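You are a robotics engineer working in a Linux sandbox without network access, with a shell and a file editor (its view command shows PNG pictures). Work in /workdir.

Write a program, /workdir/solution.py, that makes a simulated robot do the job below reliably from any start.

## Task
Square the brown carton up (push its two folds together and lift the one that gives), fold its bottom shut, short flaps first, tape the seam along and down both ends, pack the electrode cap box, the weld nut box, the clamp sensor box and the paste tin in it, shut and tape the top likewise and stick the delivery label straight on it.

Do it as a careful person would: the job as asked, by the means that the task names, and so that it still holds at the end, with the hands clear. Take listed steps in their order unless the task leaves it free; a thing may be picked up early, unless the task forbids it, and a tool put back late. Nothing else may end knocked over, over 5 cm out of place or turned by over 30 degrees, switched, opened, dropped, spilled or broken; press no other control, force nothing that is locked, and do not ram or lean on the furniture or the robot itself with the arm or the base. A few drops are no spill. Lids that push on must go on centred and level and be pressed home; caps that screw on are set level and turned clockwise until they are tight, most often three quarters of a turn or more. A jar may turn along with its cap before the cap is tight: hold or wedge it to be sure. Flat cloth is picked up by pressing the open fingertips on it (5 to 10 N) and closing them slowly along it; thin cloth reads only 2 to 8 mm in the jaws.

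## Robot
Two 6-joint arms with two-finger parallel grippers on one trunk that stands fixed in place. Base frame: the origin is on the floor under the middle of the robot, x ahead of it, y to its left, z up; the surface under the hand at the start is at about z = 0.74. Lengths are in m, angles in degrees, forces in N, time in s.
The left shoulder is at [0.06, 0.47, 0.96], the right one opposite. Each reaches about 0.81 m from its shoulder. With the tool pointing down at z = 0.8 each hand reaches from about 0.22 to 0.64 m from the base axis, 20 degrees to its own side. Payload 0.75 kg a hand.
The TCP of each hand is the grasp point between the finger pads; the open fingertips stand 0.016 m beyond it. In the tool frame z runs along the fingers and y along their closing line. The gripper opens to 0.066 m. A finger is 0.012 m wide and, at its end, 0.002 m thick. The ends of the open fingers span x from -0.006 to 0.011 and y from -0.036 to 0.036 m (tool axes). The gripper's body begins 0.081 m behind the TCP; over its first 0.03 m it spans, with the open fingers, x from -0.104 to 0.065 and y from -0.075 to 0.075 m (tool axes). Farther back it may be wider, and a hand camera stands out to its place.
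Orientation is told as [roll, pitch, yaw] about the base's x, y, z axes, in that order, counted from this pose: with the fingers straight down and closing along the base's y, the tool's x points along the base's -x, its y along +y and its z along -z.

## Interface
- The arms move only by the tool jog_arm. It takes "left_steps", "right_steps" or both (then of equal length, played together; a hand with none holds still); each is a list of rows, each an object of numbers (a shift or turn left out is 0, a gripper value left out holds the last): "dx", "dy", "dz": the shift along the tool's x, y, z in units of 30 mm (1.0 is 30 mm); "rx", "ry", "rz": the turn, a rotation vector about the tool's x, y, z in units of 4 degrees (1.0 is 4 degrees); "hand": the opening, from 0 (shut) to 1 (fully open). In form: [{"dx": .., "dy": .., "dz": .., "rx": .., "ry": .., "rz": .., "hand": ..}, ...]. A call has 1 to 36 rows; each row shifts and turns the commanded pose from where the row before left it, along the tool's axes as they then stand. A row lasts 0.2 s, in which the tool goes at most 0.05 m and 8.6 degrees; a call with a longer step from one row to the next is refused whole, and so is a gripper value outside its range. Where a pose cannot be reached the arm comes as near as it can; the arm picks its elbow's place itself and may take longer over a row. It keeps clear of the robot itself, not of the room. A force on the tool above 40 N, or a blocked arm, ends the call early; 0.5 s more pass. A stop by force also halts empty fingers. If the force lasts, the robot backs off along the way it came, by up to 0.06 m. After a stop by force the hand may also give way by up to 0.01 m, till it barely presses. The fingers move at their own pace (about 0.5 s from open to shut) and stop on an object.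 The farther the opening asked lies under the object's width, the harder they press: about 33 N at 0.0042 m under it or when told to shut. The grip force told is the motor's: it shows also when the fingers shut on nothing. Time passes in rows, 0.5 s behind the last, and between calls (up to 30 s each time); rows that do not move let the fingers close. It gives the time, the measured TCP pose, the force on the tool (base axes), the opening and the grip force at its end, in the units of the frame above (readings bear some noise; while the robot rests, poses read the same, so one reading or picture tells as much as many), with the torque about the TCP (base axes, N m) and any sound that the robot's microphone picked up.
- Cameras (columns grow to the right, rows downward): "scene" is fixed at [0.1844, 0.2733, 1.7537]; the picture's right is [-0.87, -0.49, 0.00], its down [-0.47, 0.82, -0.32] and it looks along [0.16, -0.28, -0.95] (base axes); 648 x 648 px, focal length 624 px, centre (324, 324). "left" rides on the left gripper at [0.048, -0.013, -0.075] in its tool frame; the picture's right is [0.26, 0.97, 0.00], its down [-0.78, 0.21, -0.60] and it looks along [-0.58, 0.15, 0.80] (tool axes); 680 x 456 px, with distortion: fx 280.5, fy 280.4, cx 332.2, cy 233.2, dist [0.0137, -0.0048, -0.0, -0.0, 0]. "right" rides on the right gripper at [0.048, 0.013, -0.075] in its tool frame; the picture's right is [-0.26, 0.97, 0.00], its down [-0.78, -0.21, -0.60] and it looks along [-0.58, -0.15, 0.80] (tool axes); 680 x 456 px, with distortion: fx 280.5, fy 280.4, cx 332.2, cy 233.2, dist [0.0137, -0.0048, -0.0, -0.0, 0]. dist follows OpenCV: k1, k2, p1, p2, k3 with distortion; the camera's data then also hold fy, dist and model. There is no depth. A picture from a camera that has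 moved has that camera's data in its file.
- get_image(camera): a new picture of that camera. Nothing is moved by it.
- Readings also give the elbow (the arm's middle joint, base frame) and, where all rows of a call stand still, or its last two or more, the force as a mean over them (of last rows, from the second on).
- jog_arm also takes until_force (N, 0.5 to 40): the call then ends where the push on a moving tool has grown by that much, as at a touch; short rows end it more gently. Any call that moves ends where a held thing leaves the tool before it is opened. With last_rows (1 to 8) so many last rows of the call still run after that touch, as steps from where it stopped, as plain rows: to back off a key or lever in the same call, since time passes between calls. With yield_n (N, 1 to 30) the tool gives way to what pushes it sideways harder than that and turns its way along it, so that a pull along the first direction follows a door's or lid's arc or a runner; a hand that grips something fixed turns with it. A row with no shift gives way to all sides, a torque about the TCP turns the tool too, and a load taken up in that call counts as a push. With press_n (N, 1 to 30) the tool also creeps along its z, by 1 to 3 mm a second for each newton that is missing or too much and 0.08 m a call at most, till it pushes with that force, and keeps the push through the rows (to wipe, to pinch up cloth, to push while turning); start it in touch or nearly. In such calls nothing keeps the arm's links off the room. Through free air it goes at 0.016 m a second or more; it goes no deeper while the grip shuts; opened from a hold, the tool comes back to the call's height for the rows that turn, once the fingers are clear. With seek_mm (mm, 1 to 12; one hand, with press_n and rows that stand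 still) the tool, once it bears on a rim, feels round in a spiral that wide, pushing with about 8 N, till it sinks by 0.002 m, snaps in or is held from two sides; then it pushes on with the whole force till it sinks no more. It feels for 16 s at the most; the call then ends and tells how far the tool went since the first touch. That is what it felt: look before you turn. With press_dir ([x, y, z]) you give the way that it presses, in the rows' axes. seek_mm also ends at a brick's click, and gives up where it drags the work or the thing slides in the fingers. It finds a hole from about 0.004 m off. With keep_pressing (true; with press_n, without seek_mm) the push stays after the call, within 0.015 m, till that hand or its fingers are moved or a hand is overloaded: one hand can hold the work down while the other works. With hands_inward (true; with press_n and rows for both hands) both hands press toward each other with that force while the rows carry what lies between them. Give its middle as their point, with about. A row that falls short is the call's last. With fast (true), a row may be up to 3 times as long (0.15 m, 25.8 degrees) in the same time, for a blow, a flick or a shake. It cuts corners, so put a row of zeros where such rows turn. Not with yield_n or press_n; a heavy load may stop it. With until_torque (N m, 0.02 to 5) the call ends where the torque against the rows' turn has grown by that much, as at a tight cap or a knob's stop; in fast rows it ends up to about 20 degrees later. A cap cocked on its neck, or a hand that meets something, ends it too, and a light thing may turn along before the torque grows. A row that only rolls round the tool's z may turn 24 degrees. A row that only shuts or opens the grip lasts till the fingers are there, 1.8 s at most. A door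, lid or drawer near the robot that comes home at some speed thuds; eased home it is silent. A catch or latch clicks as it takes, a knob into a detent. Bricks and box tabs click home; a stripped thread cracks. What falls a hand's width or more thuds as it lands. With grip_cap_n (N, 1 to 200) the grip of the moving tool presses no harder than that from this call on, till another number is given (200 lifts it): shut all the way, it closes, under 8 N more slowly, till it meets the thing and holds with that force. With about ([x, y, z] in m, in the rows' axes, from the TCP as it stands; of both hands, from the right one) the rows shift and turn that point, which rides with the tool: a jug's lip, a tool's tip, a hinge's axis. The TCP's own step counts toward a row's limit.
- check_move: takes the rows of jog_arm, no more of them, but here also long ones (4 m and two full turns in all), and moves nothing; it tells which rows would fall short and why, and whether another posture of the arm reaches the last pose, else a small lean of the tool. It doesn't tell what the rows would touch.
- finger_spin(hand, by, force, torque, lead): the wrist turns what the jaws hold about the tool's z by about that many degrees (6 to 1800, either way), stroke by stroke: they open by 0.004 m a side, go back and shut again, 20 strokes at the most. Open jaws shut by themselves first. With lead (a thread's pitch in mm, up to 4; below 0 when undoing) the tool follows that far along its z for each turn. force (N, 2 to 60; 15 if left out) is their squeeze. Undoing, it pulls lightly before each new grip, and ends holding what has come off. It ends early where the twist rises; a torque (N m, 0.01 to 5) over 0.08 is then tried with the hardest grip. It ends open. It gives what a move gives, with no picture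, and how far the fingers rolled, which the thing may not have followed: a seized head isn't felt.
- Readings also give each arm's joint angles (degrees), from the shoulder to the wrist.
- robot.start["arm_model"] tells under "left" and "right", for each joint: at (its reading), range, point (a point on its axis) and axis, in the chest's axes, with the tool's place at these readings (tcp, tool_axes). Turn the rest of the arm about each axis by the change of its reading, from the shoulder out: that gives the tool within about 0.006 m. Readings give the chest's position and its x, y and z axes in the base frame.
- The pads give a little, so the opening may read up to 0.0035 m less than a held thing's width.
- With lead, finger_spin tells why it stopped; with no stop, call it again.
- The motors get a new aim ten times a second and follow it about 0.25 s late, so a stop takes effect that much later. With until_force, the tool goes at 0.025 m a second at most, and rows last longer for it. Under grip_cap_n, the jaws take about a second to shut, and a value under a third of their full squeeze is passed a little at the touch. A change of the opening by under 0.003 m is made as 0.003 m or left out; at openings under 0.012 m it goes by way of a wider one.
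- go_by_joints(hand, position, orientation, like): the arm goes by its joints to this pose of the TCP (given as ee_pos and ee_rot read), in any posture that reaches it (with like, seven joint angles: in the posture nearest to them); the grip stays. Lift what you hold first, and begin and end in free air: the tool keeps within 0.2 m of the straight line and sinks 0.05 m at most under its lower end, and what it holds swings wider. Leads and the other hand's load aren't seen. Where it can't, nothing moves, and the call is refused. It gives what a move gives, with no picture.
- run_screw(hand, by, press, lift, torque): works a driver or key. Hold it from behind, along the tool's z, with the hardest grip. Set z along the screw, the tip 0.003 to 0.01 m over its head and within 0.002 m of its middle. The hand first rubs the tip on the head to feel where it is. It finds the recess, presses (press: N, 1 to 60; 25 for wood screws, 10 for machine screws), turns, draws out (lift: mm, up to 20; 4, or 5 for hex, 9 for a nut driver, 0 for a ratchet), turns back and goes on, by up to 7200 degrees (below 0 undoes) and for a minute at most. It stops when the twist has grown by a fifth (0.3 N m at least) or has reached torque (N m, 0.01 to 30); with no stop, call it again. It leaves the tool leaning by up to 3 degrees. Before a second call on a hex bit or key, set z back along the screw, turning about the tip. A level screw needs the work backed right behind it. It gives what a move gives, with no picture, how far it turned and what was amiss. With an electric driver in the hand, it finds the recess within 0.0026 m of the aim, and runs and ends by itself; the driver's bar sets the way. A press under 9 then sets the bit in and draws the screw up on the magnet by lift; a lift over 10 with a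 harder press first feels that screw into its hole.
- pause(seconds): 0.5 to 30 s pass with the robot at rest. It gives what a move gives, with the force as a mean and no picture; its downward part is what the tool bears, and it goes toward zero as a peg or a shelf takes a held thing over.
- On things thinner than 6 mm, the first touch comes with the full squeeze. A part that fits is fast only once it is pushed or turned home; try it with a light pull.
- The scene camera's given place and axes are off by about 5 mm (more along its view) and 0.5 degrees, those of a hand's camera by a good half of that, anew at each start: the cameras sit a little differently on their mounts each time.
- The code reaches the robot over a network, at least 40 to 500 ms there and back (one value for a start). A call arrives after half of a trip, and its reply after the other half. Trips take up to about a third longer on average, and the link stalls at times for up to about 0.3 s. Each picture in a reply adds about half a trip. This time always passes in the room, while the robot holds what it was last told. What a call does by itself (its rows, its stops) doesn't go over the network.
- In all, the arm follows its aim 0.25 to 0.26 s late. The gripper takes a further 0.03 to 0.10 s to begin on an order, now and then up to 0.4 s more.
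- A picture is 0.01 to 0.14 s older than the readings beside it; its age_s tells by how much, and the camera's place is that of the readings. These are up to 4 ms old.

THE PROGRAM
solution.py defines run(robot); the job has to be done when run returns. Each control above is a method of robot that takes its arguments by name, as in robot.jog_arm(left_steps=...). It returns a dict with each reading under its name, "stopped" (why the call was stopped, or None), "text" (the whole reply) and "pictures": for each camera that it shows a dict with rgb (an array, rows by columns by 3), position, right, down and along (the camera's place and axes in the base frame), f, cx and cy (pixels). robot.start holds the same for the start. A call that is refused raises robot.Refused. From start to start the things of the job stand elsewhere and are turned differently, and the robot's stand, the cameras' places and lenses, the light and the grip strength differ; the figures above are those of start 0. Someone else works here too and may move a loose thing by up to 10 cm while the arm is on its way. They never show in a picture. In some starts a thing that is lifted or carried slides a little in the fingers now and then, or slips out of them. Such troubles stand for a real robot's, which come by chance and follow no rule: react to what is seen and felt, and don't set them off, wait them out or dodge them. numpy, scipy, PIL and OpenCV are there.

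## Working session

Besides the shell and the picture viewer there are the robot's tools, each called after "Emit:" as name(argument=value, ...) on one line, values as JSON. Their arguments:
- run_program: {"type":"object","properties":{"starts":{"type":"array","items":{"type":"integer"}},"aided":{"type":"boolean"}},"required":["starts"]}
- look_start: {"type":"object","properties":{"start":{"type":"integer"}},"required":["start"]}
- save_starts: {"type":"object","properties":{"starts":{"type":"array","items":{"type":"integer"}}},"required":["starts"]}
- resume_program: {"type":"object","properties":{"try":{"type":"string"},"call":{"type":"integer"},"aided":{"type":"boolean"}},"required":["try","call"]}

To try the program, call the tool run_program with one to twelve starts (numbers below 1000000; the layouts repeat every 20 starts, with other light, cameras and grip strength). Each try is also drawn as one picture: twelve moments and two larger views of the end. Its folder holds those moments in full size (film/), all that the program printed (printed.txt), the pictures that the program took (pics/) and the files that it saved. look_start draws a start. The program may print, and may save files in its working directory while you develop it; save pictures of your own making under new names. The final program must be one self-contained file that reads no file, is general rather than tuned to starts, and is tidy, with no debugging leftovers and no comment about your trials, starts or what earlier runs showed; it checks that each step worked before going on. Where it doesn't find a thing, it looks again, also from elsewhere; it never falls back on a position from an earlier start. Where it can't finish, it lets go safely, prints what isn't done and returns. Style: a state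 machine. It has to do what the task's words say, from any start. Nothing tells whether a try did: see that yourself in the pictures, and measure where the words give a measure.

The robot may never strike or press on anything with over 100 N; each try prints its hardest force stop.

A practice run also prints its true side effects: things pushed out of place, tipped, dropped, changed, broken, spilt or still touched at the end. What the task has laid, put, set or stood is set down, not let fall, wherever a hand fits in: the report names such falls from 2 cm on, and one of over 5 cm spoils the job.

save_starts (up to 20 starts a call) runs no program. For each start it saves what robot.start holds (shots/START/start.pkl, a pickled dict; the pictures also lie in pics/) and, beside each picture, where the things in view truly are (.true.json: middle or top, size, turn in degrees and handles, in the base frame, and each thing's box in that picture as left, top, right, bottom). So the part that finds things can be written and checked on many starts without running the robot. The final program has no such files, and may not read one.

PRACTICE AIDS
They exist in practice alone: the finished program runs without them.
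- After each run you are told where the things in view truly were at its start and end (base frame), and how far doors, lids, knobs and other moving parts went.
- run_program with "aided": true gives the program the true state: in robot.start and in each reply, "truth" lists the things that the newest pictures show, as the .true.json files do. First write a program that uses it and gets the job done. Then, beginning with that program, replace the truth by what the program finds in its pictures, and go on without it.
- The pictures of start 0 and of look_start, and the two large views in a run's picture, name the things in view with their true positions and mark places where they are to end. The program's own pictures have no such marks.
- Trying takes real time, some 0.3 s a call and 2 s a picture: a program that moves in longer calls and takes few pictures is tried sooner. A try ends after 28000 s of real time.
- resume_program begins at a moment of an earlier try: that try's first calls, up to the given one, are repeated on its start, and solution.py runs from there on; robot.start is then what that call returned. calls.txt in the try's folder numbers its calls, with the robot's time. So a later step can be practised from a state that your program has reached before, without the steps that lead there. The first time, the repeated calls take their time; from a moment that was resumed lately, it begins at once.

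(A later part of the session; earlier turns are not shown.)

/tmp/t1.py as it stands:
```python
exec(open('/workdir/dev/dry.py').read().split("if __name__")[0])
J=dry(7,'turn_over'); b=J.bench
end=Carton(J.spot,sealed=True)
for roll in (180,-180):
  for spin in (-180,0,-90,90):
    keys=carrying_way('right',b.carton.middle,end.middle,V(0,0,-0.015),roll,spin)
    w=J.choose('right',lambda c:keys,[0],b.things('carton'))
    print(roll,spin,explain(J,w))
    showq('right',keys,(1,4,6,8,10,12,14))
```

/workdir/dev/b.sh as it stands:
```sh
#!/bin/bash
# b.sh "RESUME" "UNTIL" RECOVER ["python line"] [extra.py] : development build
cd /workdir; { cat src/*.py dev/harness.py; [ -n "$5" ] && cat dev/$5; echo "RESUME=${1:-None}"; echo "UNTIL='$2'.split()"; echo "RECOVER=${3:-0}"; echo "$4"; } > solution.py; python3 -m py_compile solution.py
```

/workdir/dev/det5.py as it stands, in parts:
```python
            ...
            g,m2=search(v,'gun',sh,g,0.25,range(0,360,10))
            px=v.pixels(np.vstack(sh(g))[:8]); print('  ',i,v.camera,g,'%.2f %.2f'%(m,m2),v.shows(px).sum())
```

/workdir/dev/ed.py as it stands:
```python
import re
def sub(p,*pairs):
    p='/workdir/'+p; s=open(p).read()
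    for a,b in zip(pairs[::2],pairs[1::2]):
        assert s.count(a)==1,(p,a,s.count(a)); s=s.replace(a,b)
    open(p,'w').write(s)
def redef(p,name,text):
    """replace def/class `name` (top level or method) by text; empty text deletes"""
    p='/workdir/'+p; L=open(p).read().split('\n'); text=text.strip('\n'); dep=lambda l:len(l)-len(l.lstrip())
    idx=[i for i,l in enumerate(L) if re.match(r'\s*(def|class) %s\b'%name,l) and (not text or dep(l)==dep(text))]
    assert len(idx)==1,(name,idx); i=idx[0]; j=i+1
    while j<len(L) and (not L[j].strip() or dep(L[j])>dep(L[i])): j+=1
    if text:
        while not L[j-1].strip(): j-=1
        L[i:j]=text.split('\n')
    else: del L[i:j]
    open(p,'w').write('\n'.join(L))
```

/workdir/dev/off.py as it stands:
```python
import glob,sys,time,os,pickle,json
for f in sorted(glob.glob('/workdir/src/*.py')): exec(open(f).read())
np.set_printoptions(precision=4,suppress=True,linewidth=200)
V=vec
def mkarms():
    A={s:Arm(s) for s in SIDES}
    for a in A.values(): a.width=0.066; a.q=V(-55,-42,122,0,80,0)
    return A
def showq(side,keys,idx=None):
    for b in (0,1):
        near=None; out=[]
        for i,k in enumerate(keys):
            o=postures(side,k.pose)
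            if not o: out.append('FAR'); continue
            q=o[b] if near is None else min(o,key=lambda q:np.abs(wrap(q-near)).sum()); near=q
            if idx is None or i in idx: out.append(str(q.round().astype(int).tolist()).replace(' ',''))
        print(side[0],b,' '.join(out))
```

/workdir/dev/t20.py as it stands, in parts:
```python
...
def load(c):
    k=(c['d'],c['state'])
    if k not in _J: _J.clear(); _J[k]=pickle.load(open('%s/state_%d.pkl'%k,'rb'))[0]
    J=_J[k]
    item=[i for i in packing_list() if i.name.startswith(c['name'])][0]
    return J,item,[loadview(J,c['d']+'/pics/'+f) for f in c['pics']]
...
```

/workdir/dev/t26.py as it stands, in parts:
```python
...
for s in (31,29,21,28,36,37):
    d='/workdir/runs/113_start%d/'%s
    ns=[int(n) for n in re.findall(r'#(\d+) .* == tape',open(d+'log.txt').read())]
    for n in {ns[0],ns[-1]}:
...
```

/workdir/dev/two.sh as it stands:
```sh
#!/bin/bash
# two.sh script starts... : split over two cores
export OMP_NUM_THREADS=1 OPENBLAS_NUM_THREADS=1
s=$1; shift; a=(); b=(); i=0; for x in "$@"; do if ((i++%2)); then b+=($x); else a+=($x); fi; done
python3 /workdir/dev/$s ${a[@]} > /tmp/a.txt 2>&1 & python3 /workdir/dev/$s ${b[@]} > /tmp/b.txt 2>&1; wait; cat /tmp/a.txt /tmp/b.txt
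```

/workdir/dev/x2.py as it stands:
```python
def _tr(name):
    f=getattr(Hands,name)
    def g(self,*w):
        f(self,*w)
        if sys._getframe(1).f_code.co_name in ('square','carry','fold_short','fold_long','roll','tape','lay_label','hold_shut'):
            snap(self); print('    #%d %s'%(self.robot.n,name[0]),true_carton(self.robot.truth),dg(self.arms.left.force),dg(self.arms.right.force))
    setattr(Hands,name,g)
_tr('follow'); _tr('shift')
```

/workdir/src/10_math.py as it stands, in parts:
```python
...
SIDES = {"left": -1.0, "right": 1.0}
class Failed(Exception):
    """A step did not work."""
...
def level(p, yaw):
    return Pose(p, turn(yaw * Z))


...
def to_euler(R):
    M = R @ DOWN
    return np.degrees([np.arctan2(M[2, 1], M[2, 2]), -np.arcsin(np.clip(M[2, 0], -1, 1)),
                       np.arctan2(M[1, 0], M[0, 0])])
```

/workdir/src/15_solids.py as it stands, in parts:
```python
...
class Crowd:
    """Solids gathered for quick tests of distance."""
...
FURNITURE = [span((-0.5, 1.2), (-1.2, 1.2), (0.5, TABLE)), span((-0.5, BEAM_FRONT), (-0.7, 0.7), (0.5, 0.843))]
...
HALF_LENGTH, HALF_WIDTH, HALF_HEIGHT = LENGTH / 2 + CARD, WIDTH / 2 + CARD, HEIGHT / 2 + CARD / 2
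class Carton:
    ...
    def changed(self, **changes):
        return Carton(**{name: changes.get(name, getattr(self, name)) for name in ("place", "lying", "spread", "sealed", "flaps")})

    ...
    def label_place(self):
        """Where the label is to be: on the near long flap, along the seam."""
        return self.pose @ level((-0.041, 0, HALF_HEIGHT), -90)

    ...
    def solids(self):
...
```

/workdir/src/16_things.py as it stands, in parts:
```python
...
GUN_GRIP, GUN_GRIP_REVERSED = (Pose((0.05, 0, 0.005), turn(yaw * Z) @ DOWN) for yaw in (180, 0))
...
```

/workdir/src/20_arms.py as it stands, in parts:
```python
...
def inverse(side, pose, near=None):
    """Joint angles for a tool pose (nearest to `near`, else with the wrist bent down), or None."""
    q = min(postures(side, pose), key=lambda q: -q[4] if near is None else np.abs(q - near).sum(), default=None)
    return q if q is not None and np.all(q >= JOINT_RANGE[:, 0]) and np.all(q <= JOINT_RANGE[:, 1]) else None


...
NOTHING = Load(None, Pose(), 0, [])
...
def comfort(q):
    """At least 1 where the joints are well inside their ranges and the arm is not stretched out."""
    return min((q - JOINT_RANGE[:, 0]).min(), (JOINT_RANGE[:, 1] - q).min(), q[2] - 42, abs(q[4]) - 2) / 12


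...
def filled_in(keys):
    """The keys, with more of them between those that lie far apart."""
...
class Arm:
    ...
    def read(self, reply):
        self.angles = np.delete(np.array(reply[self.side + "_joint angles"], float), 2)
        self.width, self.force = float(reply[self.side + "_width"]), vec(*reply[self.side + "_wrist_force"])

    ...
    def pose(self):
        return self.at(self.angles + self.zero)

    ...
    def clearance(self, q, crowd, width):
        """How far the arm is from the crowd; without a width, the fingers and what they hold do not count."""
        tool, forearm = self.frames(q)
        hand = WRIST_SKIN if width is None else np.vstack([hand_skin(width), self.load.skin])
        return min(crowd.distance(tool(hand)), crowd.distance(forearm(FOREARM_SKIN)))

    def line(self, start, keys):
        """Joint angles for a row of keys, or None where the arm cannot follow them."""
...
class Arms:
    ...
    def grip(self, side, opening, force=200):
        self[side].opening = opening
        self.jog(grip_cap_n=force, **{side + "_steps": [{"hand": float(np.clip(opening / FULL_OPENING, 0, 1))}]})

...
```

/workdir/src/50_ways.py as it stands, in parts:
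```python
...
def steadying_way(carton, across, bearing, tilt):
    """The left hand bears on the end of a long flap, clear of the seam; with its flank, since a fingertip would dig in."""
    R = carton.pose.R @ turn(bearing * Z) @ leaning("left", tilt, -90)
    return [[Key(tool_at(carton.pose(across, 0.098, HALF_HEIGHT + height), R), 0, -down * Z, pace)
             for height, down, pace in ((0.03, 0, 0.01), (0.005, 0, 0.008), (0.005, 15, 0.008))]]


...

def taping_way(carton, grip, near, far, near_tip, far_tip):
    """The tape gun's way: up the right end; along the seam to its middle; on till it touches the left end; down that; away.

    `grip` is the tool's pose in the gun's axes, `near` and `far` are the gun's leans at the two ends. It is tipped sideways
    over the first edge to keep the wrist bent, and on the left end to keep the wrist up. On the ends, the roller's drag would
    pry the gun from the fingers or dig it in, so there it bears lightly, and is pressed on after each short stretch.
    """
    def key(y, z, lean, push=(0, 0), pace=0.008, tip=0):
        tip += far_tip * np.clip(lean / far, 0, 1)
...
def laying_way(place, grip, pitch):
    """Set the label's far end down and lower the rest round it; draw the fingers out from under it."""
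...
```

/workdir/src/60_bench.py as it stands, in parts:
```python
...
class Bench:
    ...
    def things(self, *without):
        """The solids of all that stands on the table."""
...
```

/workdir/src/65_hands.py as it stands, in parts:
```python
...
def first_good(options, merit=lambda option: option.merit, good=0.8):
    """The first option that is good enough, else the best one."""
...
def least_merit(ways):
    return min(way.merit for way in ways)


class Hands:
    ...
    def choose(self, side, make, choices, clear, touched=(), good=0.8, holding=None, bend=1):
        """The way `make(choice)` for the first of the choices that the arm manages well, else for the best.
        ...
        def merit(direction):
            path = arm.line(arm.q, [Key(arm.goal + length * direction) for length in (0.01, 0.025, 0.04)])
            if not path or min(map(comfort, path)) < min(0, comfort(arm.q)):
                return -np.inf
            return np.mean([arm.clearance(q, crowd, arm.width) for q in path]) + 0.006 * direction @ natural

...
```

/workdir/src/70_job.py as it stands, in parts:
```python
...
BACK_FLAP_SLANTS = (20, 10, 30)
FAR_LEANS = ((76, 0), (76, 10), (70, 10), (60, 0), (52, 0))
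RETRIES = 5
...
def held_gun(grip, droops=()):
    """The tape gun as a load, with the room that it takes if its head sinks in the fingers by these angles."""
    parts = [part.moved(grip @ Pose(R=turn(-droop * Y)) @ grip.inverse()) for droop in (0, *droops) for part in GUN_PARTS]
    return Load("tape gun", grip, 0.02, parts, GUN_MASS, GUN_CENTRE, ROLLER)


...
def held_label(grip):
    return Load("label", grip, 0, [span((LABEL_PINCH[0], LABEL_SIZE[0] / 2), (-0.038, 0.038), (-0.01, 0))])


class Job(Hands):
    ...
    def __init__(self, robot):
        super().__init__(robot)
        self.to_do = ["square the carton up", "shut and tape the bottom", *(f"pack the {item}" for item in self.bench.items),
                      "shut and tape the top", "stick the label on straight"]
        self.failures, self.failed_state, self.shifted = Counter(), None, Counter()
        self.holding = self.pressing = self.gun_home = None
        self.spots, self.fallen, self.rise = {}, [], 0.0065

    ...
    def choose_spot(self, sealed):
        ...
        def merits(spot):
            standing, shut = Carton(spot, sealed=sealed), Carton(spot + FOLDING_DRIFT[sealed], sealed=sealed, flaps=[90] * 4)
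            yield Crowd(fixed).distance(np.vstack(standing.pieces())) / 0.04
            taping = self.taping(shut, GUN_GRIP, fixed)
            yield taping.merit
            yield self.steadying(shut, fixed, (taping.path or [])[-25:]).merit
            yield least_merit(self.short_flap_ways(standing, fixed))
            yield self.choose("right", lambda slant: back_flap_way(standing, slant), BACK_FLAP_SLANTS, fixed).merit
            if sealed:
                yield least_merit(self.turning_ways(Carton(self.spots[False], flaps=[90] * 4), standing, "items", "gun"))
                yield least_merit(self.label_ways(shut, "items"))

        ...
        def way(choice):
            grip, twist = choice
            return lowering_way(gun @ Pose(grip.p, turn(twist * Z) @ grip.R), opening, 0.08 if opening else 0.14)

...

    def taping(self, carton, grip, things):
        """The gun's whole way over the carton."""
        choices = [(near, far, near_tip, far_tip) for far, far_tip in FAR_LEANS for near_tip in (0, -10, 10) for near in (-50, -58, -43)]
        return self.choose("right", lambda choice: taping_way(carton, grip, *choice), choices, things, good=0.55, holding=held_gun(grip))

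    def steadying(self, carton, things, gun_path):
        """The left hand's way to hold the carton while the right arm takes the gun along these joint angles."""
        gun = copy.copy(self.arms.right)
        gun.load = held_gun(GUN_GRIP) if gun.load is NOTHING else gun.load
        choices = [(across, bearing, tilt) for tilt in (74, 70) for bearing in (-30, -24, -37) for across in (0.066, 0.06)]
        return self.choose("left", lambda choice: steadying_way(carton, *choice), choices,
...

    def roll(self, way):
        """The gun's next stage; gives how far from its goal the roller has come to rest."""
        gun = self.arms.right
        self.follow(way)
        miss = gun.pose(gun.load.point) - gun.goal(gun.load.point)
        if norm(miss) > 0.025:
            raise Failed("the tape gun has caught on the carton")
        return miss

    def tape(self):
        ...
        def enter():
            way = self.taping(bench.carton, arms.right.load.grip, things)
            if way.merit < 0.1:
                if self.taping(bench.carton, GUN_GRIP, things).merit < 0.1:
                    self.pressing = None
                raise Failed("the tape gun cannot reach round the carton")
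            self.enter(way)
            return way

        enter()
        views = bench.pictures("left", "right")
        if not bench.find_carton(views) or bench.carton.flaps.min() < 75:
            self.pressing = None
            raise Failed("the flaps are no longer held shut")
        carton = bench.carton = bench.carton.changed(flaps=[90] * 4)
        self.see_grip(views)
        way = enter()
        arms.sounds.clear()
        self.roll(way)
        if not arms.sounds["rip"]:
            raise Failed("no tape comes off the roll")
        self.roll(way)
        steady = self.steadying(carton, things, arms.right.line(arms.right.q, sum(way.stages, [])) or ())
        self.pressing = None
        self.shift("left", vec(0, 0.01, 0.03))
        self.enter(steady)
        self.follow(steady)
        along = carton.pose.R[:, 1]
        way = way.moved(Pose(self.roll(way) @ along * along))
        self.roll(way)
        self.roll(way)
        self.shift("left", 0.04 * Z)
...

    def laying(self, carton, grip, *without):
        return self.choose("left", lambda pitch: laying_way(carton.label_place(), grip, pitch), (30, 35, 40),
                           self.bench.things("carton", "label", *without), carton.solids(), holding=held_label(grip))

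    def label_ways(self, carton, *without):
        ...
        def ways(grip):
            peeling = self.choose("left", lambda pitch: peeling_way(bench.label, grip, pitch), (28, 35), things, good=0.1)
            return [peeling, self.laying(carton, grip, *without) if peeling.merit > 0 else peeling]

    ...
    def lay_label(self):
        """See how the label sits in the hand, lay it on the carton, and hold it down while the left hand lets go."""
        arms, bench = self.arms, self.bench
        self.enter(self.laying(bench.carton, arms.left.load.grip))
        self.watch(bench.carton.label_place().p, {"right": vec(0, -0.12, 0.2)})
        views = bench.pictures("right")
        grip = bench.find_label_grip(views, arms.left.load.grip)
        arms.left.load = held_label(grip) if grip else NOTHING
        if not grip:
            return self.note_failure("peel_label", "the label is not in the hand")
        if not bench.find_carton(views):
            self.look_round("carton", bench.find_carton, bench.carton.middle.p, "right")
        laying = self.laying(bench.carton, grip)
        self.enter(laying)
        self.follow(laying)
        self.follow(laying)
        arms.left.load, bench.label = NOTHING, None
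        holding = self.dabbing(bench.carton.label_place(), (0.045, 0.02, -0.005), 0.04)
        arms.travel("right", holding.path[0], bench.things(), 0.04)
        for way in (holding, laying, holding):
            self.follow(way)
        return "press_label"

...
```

View /workdir/v/a.png

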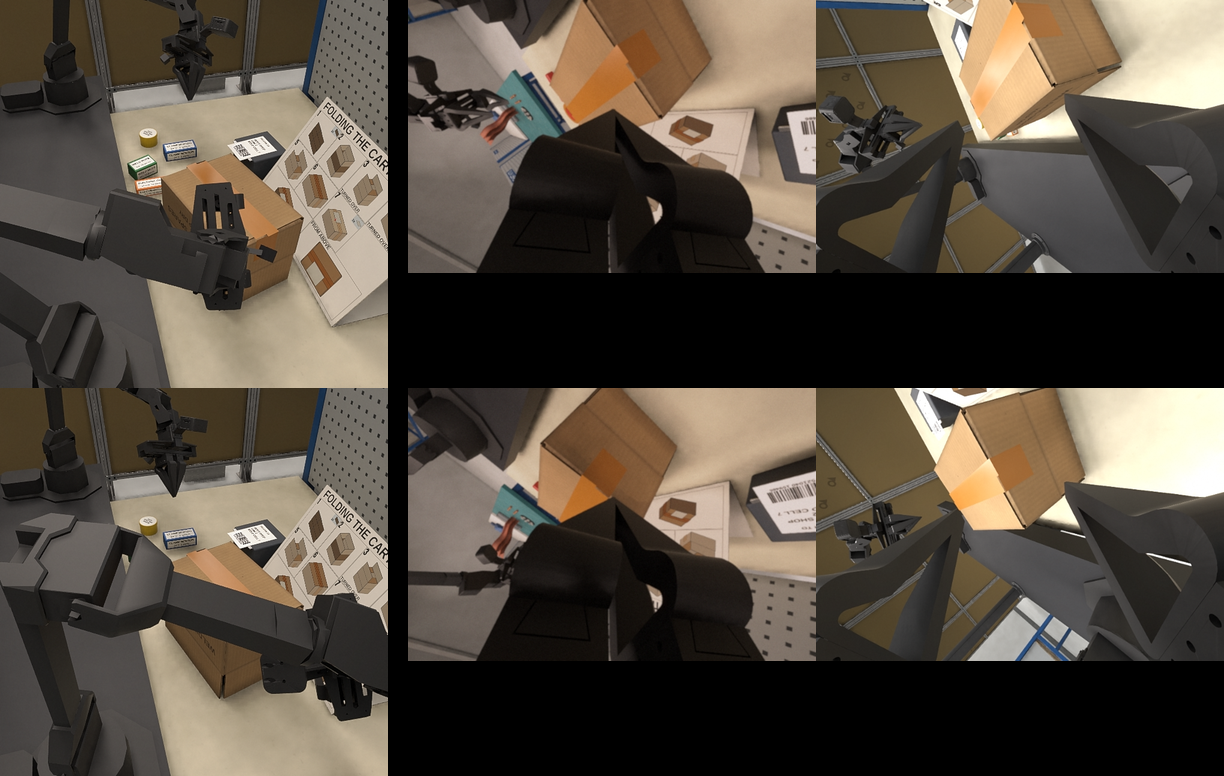

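```bash
cd /workdir; grep -n "NOTHING" dev/harness.py dev/t1.py | cut -c1-220; cat > /tmp/q.py <<'EOF'
exec(open('/workdir/dev/t1.py').read().split("if __name__")[0])
J=pickle.load(open('/workdir/runs/118_start31/state_237.pkl','rb'))[0]
print(J.arms.left.width,J.arms.left.opening,J.arms.left.load.thing)
EOF
python /tmp/q.py
```

```text
0.0 0.0 None
```

```bash
cd /workdir; grep -n "pickle.load" dev/harness.py dev/t1.py | cut -c1-260; sed -n '/^def run/,$p' dev/harness.py | head -40
```

```text
dev/harness.py:92:        J,P.n,state=pickle.load(open('/workdir/runs/%s/state_%d.pkl'%RESUME[:2],'rb'))
dev/t1.py:14:    J,n,st=pickle.load(open(d+'state_85.pkl','rb'))
def run(robot):
    sys.stdout=open('log.txt','w',buffering=1)
    register(); P=Proxy(robot); state='survey'
    if RESUME:
        J,P.n,state=pickle.load(open('/workdir/runs/%s/state_%d.pkl'%RESUME[:2],'rb'))
        J.robot=J.arms.robot=J.bench.robot=P; J.arms.note(robot.start)
        for k,v in Job(P).__dict__.items(): J.__dict__.setdefault(k,v)
        J.arms.__dict__.setdefault('sounds',Counter())
        for s in SIDES: J.arms[s].__dict__.setdefault('adrift',False)
        if len(RESUME)>2: state=RESUME[2]
    else: J=Job(P); J.robot=P
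    hook(J,P); step=Job.step; t0=time.process_time()
    def stepped(self,state):
        print('#%d t%d cpu%d pic%d == %s'%(P.n,P.t,time.process_time()-t0,P.pics,state)); save(self,P,state)
        if state in UNTIL and (not RESUME or P.n>RESUME[1]): raise SystemExit
        undo=trace(self,P,*TRACE[state]) if state in TRACE else lambda:0
        try:
            r=step(self,state); undo(); return r
        except (Failed,robot.Refused) as e:
            print('   FAILED #%d'%P.n,e,[f.name for f in traceback.extract_tb(e.__traceback__)][2:])
            if not RECOVER: snap(self,'scene','left','right'); print(true_carton(P.truth)); raise SystemExit
            raise
    Job.step=stepped
    try: J.run(state)
    except SystemExit: pass
    except Exception: traceback.print_exc(file=sys.stdout)
    print('end #%d t%d cpu%d'%(P.n,P.t,time.process_time()-t0)); sys.stdout=OUT
```

```bash
cd /workdir; cat > /tmp/e1.py <<'EOF'
exec(open('/workdir/dev/ed.py').read())
sub('dev/harness.py',"        for s in SIDES: J.arms[s].__dict__.setdefault('adrift',False)\n","        for s in SIDES:\n            if J.arms[s].load.thing is None: J.arms[s].load=NOTHING\n")
s=open('/workdir/src/70_job.py').read()
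a=s.index('    def taping(self'); b=s.index('    def roll(self')
s=s[:a]+'''    def taping_ways(self, carton, grip, things):
        """The gun's whole way over the carton, and the left hand's way to hold the carton from the seam's middle on."""
        gun = copy.copy(self.arms.right)
        gun.load = held_gun(grip)
        holds = [(across, bearing, tilt) for tilt in (74, 70) for across in (0.066, 0.072) for bearing in (-30, -34, -24, -37)]

        def ways(far):
            nears = [(lean, tip) for tip in (0, -10, 10) for lean in (-50, -58, -43)]
            taping = self.choose("right", lambda near: taping_way(carton, grip, *near, *far), nears, things, good=0.55, holding=gun.load)
            if taping.merit < 0:
                return [taping, taping]
            swept = [solid for q in taping.path[len(filled_in(sum(taping.stages[:2], []))):] for solid in gun.solids(q, gun.load.width)]
            return [taping, self.choose("left", lambda hold: steadying_way(carton, *hold), holds, things + swept)]

        return first_good(map(ways, FAR_LEANS), least_merit, 0.3)

'''+s[b:]
open('/workdir/src/70_job.py','w').write(s)
sub('src/70_job.py','FAR_LEANS = ((76, 0), (76, 10), (70, 10), (60, 0), (52, 0))','FAR_LEANS = ((72, 0), (70, 10), (66, 7), (60, 0), (52, 0))',
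'''            taping = self.taping(shut, GUN_GRIP, fixed)
            yield taping.merit
            yield self.steadying(shut, fixed, (taping.path or [])[-25:]).merit
''','''            yield least_merit(self.taping_ways(shut, GUN_GRIP, fixed))
''',
'''            way = self.taping(bench.carton, arms.right.load.grip, things)
            if way.merit < 0.1:
                if self.taping(bench.carton, GUN_GRIP, things).merit < 0.1:
                    self.pressing = None
                raise Failed("the tape gun cannot reach round the carton")
            self.enter(way)
            return way
''','''            ways = self.taping_ways(bench.carton, arms.right.load.grip, things)
            if least_merit(ways) < 0.05:
                if least_merit(self.taping_ways(bench.carton, GUN_GRIP, things)) < 0.05:
                    self.pressing = None
                raise Failed("the tape gun cannot reach round the carton")
            self.enter(ways[0])
            return ways
''','        way = enter()\n','        way, steady = enter()\n',
'        steady = self.steadying(carton, things, arms.right.line(arms.right.q, sum(way.stages, [])) or ())\n','')
sub('src/50_ways.py','def taping_way(carton, grip, near, far, near_tip, far_tip):','def taping_way(carton, grip, near, near_tip, far, far_tip):')
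EOF
python /tmp/e1.py
cat > dev/t25.py <<'EOF'
exec(open('/workdir/dev/t1.py').read().split("if __name__")[0])
import glob,re,time
for s in (31,29,39,21,20,28,36,37,23,25,33,38):
    d='/workdir/runs/113_start%d/'%s
    ns=[int(n) for n in re.findall(r'#(\d+) .* == tape',open(d+'log.txt').read())]
    for n in set(ns[:1]+ns[-1:]):
        J=pickle.load(open(d+'state_%d.pkl'%n,'rb'))[0]; b=J.bench; c=b.carton.changed(flaps=[90]*4); grip=J.arms.right.load.grip
        t=time.time(); w,l=J.taping_ways(c,grip,b.things('carton')); k=w.stages[3][0].pose@grip.inverse()
        print(s,int(c.sealed),c.place.round(3),'%.2f %.2f'%(w.merit,l.merit),w.choice,l.choice,'far %.0f'%np.degrees(np.arcsin(-(c.pose.R.T@k.R)[1,0])),'%.1fs'%(time.time()-t))
EOF
python dev/t25.py
```

```text
31 0 [ 0.359 -0.205 12.695] 0.86 1.00 (-50, 0) (0.066, -30, 74) far 72 0.1s
31 0 [ 0.37  -0.213 15.118] 0.90 1.00 (-50, 0) (0.066, -30, 74) far 72 0.1s
29 1 [ 0.384 -0.201 15.457] 0.75 0.59 (-50, 0) (0.072, -24, 70) far 60 2.4s
29 0 [ 0.359 -0.2   13.709] 0.90 1.00 (-50, 0) (0.066, -30, 74) far 72 0.1s
39 0 [ 0.383 -0.191 14.493] 0.90 1.00 (-50, 0) (0.066, -30, 74) far 72 0.1s
39 0 [ 0.37  -0.189 16.703] 0.90 1.00 (-50, 0) (0.066, -30, 74) far 72 0.1s
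21 0 [ 0.367 -0.198 13.836] 0.90 1.00 (-50, 0) (0.066, -30, 74) far 72 0.1s
21 1 [ 0.373 -0.2   17.001] 0.90 0.89 (-50, 0) (0.066, -30, 74) far 52 1.8s
20 0 [ 0.36  -0.199 12.745] 0.90 1.00 (-50, 0) (0.066, -30, 74) far 72 0.1s
20 1 [ 0.382 -0.179 15.512] 0.65 0.59 (-50, 0) (0.072, -34, 74) far 70 1.0s
28 1 [ 0.391 -0.167 14.949] 0.52 0.60 (-50, 0) (0.072, -34, 74) far 70 1.3s
28 0 [ 0.364 -0.199 15.561] 0.90 1.00 (-50, 0) (0.066, -30, 74) far 72 0.1s
36 0 [ 0.361 -0.199 10.214] 0.52 0.85 (-50, -10) (0.072, -30, 70) far 72 0.5s
36 1 [ 0.382 -0.185 16.625] 0.41 0.71 (-50, 0) (0.072, -34, 74) far 70 1.5s
37 0 [ 0.365 -0.197 16.016] 0.79 1.00 (-50, 0) (0.066, -30, 74) far 72 0.1s
37 1 [ 0.385 -0.198 15.843] 0.70 0.44 (-50, 0) (0.072, -34, 70) far 70 0.9s
23 0 [ 0.359 -0.203 11.217] 0.85 0.93 (-50, 0) (0.066, -30, 74) far 72 0.1s
25 0 [ 0.354 -0.195 14.722] 0.90 1.00 (-50, 0) (0.066, -30, 74) far 72 0.1s
33 0 [ 0.354 -0.202 13.558] 0.90 1.00 (-50, 0) (0.066, -30, 74) far 72 0.1s
38 1 [ 0.386 -0.183 14.011] 0.65 0.37 (-50, 0) (0.072, -34, 70) far 70 1.5s
38 0 [ 0.363 -0.2   15.407] 0.90 1.00 (-50, 0) (0.066, -30, 74) far 72 0.1s
```

```bash
cd /workdir; cat > /tmp/e1.py <<'EOF'
exec(open('/workdir/dev/ed.py').read())
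sub('src/70_job.py','FAR_LEANS = ((72, 0), (70, 10), (66, 7), (60, 0), (52, 0))','FAR_LEANS = {(72, 0): 1, (70, 10): 1, (66, 7): 0.35, (60, 0): 0.2, (53, 0): 0.1}',
'''            if taping.merit < 0:
                return [taping, taping]
''','''            taping.merit = min(taping.merit, FAR_LEANS[far])
            if taping.merit < 0:
                return [taping, taping]
''',
'''        """The gun's whole way over the carton, and the left hand's way to hold the carton from the seam's middle on."""
''','''        """The gun's whole way over the carton, and the left hand's way to hold the carton from the seam's middle on.

        The less the gun leans at the left end, the more the push twists it in the fingers; that bounds each lean's merit.
        """
''')
EOF
python /tmp/e1.py; python dev/t25.py | grep " 1 \["; cat dev/dr.sh; sed -n 1,60p dev/dry.py 2>/dev/null | cut -c1-200
```

```text
29 1 [ 0.384 -0.201 15.457] 0.35 0.27 (-50, 0) (0.066, -30, 70) far 66 3.2s
21 1 [ 0.373 -0.2   17.001] 0.10 0.89 (-50, 0) (0.066, -30, 74) far 53 1.9s
20 1 [ 0.382 -0.179 15.512] 0.65 0.59 (-50, 0) (0.072, -34, 74) far 70 1.0s
28 1 [ 0.391 -0.167 14.949] 0.52 0.60 (-50, 0) (0.072, -34, 74) far 70 1.2s
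36 1 [ 0.382 -0.185 16.625] 0.41 0.71 (-50, 0) (0.072, -34, 74) far 70 1.4s
37 1 [ 0.385 -0.198 15.843] 0.70 0.44 (-50, 0) (0.072, -34, 70) far 70 1.0s
38 1 [ 0.386 -0.183 14.011] 0.65 0.37 (-50, 0) (0.072, -34, 70) far 70 1.3s
LIM=${LIM:-0.4} /workdir/dev/two.sh dry.py "$@" | grep -v -E 'slack|slant' | sed -E 's/ (pack|clear): >[a-z]+( >[a-z]+)*//g; s/ r0.4table@8.9//g; s/ rows[0-9]+//; s/, /,/g' | cut -c1-170
exec(open('/workdir/dev/off.py').read())
import traceback
class FR:
    class Refused(Exception): pass
    start={}; jog_arm=go_by_joints=None
def fake(s):
    def note(self,r):
        for n in SIDES:
            a=self[n]
            if not hasattr(a,'q'): a.q=PARK.copy(); a.width=0.066; a.force=0*Z; a.angles=a.q; a.reading=forward(n,a.q); continue
            a.angles=a.q; a.reading=forward(n,a.q)
            if a.opening is not None:
                a.width=a.opening
                if a.opening==0:
                    p=a.goal.p; b=J.bench
                    for it in b.items:
                        if it.pose and norm(it.pose.p-p)<0.03: a.width=it.size[1]
                    if b.gun and norm(b.gun(GUN_GRIP.p)-p)<0.02 : a.width=0.02
                    elif J.state=='fold_long': a.width=0.004
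                    elif J.state.endswith('label'): a.width=0.0005
                    if a.load.thing: a.width=a.load.width
    Arms.note=note
    def jog(self,**k): J.rows+=max(len(v) for v in k.values() if isinstance(v,list)); self.note(None); self.sounds['rip']+=1
    def anchor(self,side,q): a=self[side]; a.sent=forward(side,a.command_for(q)); a.adrift=False; self.note(None); J.log[-1]+='!'*int(LIM>1); return True
    Arms.jog=jog; Arms.anchor=anchor; Arms.wait=lambda *a:0
    global J
    J=Job(FR()); J.rows=0; b=J.bench; J.log=[]
    place,gun,label,items,fx=pickle.load(open('/workdir/dev/lay%d.pkl'%s,'rb'))
    b.carton=Carton(place,lying=True,spread=FLAT); b.gun=Pose(*gun); b.label=Pose(*label); b.feeder=[FEEDER.moved(b.label)]
    for it,p in zip(b.items,items): it.pose=Pose(*p)
    b.fixtures=[Solid(Pose(p,R),z) for p,R,z in fx]
    b.pictures=lambda *a:[]; b.edges=pickle.load(open('/workdir/dev/edges.pkl','rb'))[s]
    for n in dir(b):
        if n.startswith('find_'): setattr(b,n,lambda *a:True)
    def fc(v): b.expect(b.carton); return True
    b.untaped=lambda v:[]; b.find_carton=fc; b.find_grip=b.find_label_grip=b.find_stuck_label=lambda v,g:g
    J.feel_table=lambda w:w
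    en=J.enter
    def enter(*ways):
        J.log[-1]+=' '+'/'.join(explain(J,w) for w in ways if w.merit<LIM) if min(w.merit for w in ways)<LIM else ''
        en(*ways)
    J.enter=enter
    pk=J.park
    def park(side):
        if sys._getframe(1).f_code.co_name in('aim','move','with_room'): J.log[-1]+=' PARK'+side[0]+sys._getframe(1).f_code.co_name[0]
        pk(side)
    J.park=park
    mi=J.move_item
    def move_item(it,**a): J.log[-1]+=' >'+it.name[:2]; mi(it,**a)
    J.move_item=move_item
    tg=J.take_gun
    def take_gun():
        if J.state=='clear': J.log[-1]+=' >gun'
        tg()
    J.take_gun=take_gun
    return J
def explain(J,w):
    if w.path is None: return w.side[0]+'X'
    a=J.arms[w.side]; P=np.array(w.path); cf=[comfort(q) for q in P]; i=int(np.argmin(cf)); o='%s%.1f'%(w.side[0],w.merit)
    if cf[i]<w.merit+0.11: return o+'q%s@%d/%d'%(str(P[i].round().astype(int).tolist()).replace(' ',''),i,len(P))
```

```bash
cd /workdir; grep -n -A14 "== peel_label" runs/113_start28/log.txt | head -30 | cut -c1-200; sed -n '/def label_place/,/^$/p' src/15_solids.py; cat > dev/t27.py <<'EOF'
exec(open('/workdir/dev/t1.py').read().split("if __name__")[0])
J=pickle.load(open('/workdir/runs/113_start28/state_512.pkl','rb'))[0]; b=J.bench; c=b.carton; grip=J.arms.left.load.grip
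print(c.place,grip.p,to_euler(grip.R))
arm=J.arms.left
for pitch in (20,25,30,35,40,45):
    w=J.choose('left',lambda p:laying_way(c.label_place(),grip,p),[pitch],b.things('carton','label'),c.solids(),holding=held_label(grip))
    if w.path:
        clear=Crowd(b.things('carton','label')); touched=Crowd(c.solids()+FURNITURE)
        print(pitch,'%.2f'%w.merit,[ '%.1f/%.1f/%.1f'%(comfort(q),arm.clearance(q,clear,0)/0.02,arm.clearance(q,touched,None)/0.015) for q in w.path]); print(np.array(w.path).round()[[0,5,-1]])
EOF
python dev/t27.py
```

```text
191:#504 t1099 cpu42 pic181 == peel_label
192-   #504 enter l 0.4 28
193-   #509 t1106 label ok (624,34,21.4) | [615,34,815] -69.0
194-#512 t1115 cpu43 pic183 == lay_label
195-   #512 enter l 0.4 35
196-   label in hand [-0.006  0.003  0.64   8.916  0.828] [0.873 1.   ]
197-   #517 t1130 carton ok (390,-166,15.0) sp93 [87,84,82,83] | (384,-166,14.8) z792 sp87.8 b[90,90,90,90] t[90,90,90,90]
198-   #517 enter l -0.0 35
199-   FAILED #517 the left hand cannot get at its work ['lay_label', 'enter', 'enter']
200-lay_label: the left hand cannot get at its work
201-#517 t1130 cpu43 pic185 == recover
202-#520 t1135 cpu43 pic185 == lay_label
203-   #520 enter l -0.0 35
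204-   FAILED #520 the left hand cannot get at its work ['lay_label', 'enter', 'enter']
205-lay_label: the left hand cannot get at its work
    def label_place(self):
        """Where the label is to be: on the near long flap, along the seam."""
        return self.pose @ level((-0.041, 0, HALF_HEIGHT), -90)

[ 0.3901 -0.1664 14.7226] [-0.0539  0.008   0.    ] [  90.   -0. -120.]
20 -0.12 ['1.5/3.0/1.6', '1.3/3.0/0.1', '1.2/3.0/0.1', '1.1/3.0/-0.1', '1.1/3.0/-0.1', '1.0/3.0/-0.1', '1.0/3.0/-0.1', '1.5/3.0/0.3', '1.9/3.0/2.2', '2.3/3.0/4.0']
[[ 50.  49.  66. -93. -53.  -9.]
 [ 50.  55.  68. -87. -53. -19.]
 [ 46.  39.  92. -84. -57. -28.]]
25 -0.07 ['1.5/3.0/2.7', '1.3/3.0/0.7', '1.2/3.0/0.2', '1.2/3.0/0.4', '1.1/3.0/0.1', '1.1/3.0/-0.1', '1.1/3.0/0.2', '1.3/3.0/0.3', '1.6/3.0/0.5', '2.0/3.0/2.4', '2.4/3.0/4.0']
[[  51.   49.   62. -102.  -53.    3.]
 [  50.   54.   66.  -94.  -52.   -9.]
 [  46.   38.   91.  -91.  -55.  -20.]]
30 0.26 ['1.2/3.0/3.8', '1.3/3.0/1.8', '1.2/3.0/1.1', '1.2/3.0/0.6', '1.2/3.0/0.4', '1.1/3.0/0.3', '1.1/3.0/0.3', '1.6/3.0/0.8', '2.1/3.0/2.7', '2.5/3.0/4.0']
[[  51.   49.   56. -111.  -55.   15.]
 [  51.   54.   63. -102.  -52.    0.]
 [  47.   37.   89.  -98.  -54.  -11.]]
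35 0.39 ['0.5/3.0/4.0', '0.7/3.0/2.8', '0.7/3.0/2.2', '1.1/3.0/1.3', '1.1/3.0/0.9', '1.0/3.0/0.4', '1.1/3.0/0.5', '1.4/3.0/0.9', '1.6/3.0/1.0', '2.1/3.0/2.9', '2.5/3.0/4.0']
[[  52.   51.   48. -119.  -58.   27.]
 [  51.   54.   60. -110.  -53.   10.]
 [  47.   37.   86. -105.  -53.   -1.]]
40 -0.62 ['-0.5/3.0/4.0', '-0.2/3.0/3.9', '-0.1/3.0/3.2', '0.6/3.0/2.1', '0.9/3.0/1.3', '1.0/3.0/0.6', '1.0/3.0/0.9', '1.3/3.0/1.3', '1.6/3.0/1.3', '2.1/3.0/3.1', '2.5/3.0/4.0']
[[  52.   56.   36. -127.  -64.   39.]
 [  52.   55.   56. -117.  -55.   20.]
 [  48.   37.   83. -112.  -54.    8.]]
```

```bash
cd /workdir; cat > /tmp/e1.py <<'EOF'
exec(open('/workdir/dev/ed.py').read())
sub('src/15_solids.py','''    def label_place(self):
        """Where the label is to be: on the near long flap, along the seam."""
        return self.pose @ level((-0.041, 0, HALF_HEIGHT), -90)''','''    def label_place(self, along):
        """Where the label is to be: on the near long flap, in line with the seam, so far from its middle."""
        return self.pose @ level((-0.041, along, HALF_HEIGHT), -90)''')
sub('src/70_job.py','''    def laying(self, carton, grip, *without):
        return self.choose("left", lambda pitch: laying_way(carton.label_place(), grip, pitch), (30, 35, 40),
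                           self.bench.things("carton", "label", *without), carton.solids(), holding=held_label(grip))
''','''    def laying(self, carton, grip, *without, places=(0, 0.02, 0.04)):
        choices = [(along, pitch) for along in places for pitch in (30, 35, 40, 25)]
        return self.choose("left", lambda choice: laying_way(carton.label_place(choice[0]), grip, choice[1]), choices,
                           self.bench.things("carton", "label", *without), carton.solids(), 0.5, held_label(grip))

    def label_place(self):
        return self.bench.carton.label_place(self.label_along)
''','self.laying(carton, grip, *without) if','self.laying(carton, grip, *without, places=[0]) if',
'self.spots, self.fallen, self.rise = {}, [], 0.0065','self.spots, self.fallen, self.rise, self.label_along = {}, [], 0.0065, 0',
'        arms.left.load, bench.label = NOTHING, None\n','        arms.left.load, bench.label, self.label_along = NOTHING, None, laying.choice[0]\n')
s=open('/workdir/src/70_job.py').read().replace('bench.carton.label_place()','self.label_place()'); open('/workdir/src/70_job.py','w').write(s)
EOF
python /tmp/e1.py; grep -n "label_place" src/*.py dev/harness.py dev/x2.py | cut -c1-170; sed -n '/def find_label_grip/,/def untaped/p' src/60_bench.py
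cat > dev/t27.py <<'EOF'
exec(open('/workdir/dev/t1.py').read().split("if __name__")[0])
import re
for s in (28,20,21,29,36,37,38):
    d='/workdir/runs/113_start%d/'%s
    for n in re.findall(r'#(\d+) .* == lay_label',open(d+'log.txt').read())[:2]:
        J=pickle.load(open(d+'state_%s.pkl'%n,'rb'))[0]; b=J.bench; c=b.carton; grip=J.arms.left.load.grip
        w=J.laying(c,grip); print(s,n,'%.2f'%w.merit,w.choice)
EOF
python dev/t27.py
```

```text
src/15_solids.py:132:    def label_place(self, along):
src/70_job.py:577:        return self.choose("left", lambda choice: laying_way(carton.label_place(choice[0]), grip, choice[1]), choices,
src/70_job.py:580:    def label_place(self):
src/70_job.py:581:        return self.bench.carton.label_place(self.label_along)
src/70_job.py:615:        self.watch(self.label_place().p, {"right": vec(0, -0.12, 0.2)})
src/70_job.py:628:        holding = self.dabbing(self.label_place(), (0.045, 0.02, -0.005), 0.04)
src/70_job.py:638:            self.watch(self.label_place().p, {"right": offset})
src/70_job.py:640:            label = bench.find_carton(views) and bench.find_stuck_label(views, self.label_place())
src/70_job.py:655:        slant = wrap(place_of(self.find_stuck_label())[2] - place_of(self.label_place())[2], 180)
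    def find_label_grip(self, views, grip):
        """The left tool's pose in the axes of the label that it holds, which was `grip`; None if the views do not show it."""
        def slid(values):
            return Pose(LABEL_PINCH + (*values[:2], 0), turn(values[2] * Z)) @ Pose(-LABEL_PINCH)

        def pieces(values):
            label = tipped(self.arms.left.pose @ grip.inverse() @ slid(values), values[3]) @ Pose(R=turn(values[4] * X))
            return [Solid(label, LABEL_SIZE).corners()]

        found = [fit(views, "white", pieces, (0, 0, twist, 3, 0), (0.006, 0.006, 8, 8, 3)) for twist in (0, -15, 15, -30, 30)]
        values, shares = max(found, key=lambda option: sum(coverage(view, "white", pieces(option[0])) for view in views))
        print('   label in hand', values, shares)
        return slid(values).inverse() @ grip if shares.max() > 0.6 else None

    def find_stuck_label(self, views, place):
        """The pose of the label that was laid at `place` on the carton, or None."""
        found = locate(views, "white", lambda spot: [Solid(level((*spot[:2], place.p[2]), spot[2]), LABEL_SIZE).corners()],
                       place_of(place), range(0, 180, 6), 0.6)
        return None if found is None else level((*found[:2], place.p[2]), wrap(found[2] - heading(place.R[:, 0]), 180) + heading(place.R[:, 0]))

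    def untaped(self, views):
28 512 0.59 (0.02, 35)
28 520 0.51 (0.04, 35)
20 526 0.53 (0, 30)
21 520 0.68 (0.02, 35)
29 595 1.00 (0, 30)
36 608 0.73 (0, 40)
37 533 0.60 (0, 40)
38 510 0.70 (0, 30)
```

```bash
cd /workdir; time dev/dr.sh $(seq 0 19) 2>&1 | tail -50
```

```text
0 [375,-195,13] [390,-195,19] 20s tape: r0.2plat@56/69 r0.2plat@56/69
2 [375,-195,13] [390,-195,19] 18s tape: r0.2plat@56/69 r0.2plat@56/69
4 [375,-195,13] [390,-195,19] 21s square: PARKlw PARKrw PARKlw tape: r0.2plat@56/69 r0.2plat@56/69
6 [375,-195,13] [390,-195,19] 33s square: l0.2carton@17/24 square: l0.2table@3/18 tape: r0.2plat@56/69 r0.2plat@56/69 l0.3feed@1/3 [10s]
8 [375,-195,13] [390,-165,19] 23s tape: r0.2plat@56/69 r0.2plat@56/69
10 [375,-195,13] [375,-195,16] 64s [45s] square: l0.3carton@17/24 fetch_gun: r0.4q[-18,18,107,0,55,163]@0/5 tape: r0.2plat@56/69 r0.2plat@56/69 return_gun: r0.4q[-18,12,1
12 [375,-195,13] [390,-165,19] 115s [95s] tape: r0.2plat@56/69 r0.2plat@56/69
14 [375,-195,13] [390,-195,19] 18s tape: r0.2plat@56/69 r0.2plat@56/69
16 [375,-195,13] [390,-195,19] 15s tape: r0.2plat@56/69 r0.2plat@56/69
18 [375,-195,13] [390,-195,19] 18s tape: r0.2plat@56/69 r0.2plat@56/69
1 [375,-195,13] [390,-180,16] 84s [67s] peel_label: l0.1carton@3/8
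3 [375,-195,13] [390,-195,19] 24s square: l0.2carton@17/24 square: l0.2table@3/21 tape: r0.2plat@56/69 r0.2plat@56/69
5 [375,-195,13] [390,-165,19] 23s tape: r0.2plat@56/69 r0.2plat@56/69
7 [375,-195,13] [375,-210,16] 136s [116s] tape: r0.2plat@56/69 r0.2plat@56/69 l0.3feed@1/3 [9s]
9 [375,-195,13] [390,-165,19] 76s [63s] tape: r0.2plat@56/69 r0.2plat@56/69
11 [375,-195,13] [375,-195,16] 49s [35s] tape: r0.2plat@56/69 r0.2plat@56/69
13 [375,-195,13] [390,-195,19] 14s tape: r0.2plat@56/69 r0.2plat@56/69
15 [375,-195,13] [390,-195,19] 13s tape: r0.2plat@56/69 r0.2plat@56/69
17 [375,-195,13] [390,-195,19] 13s tape: r0.2plat@56/69 r0.2plat@56/69
19 [375,-195,13] [390,-195,19] 14s tape: r0.2plat@56/69 r0.2plat@56/69
real	7m31.594s
user	12m36.948s
sys	0m34.699s
```

```bash
cd /workdir; dev/b.sh None "" 1 "" x2.py
```

```text
(no output)
```

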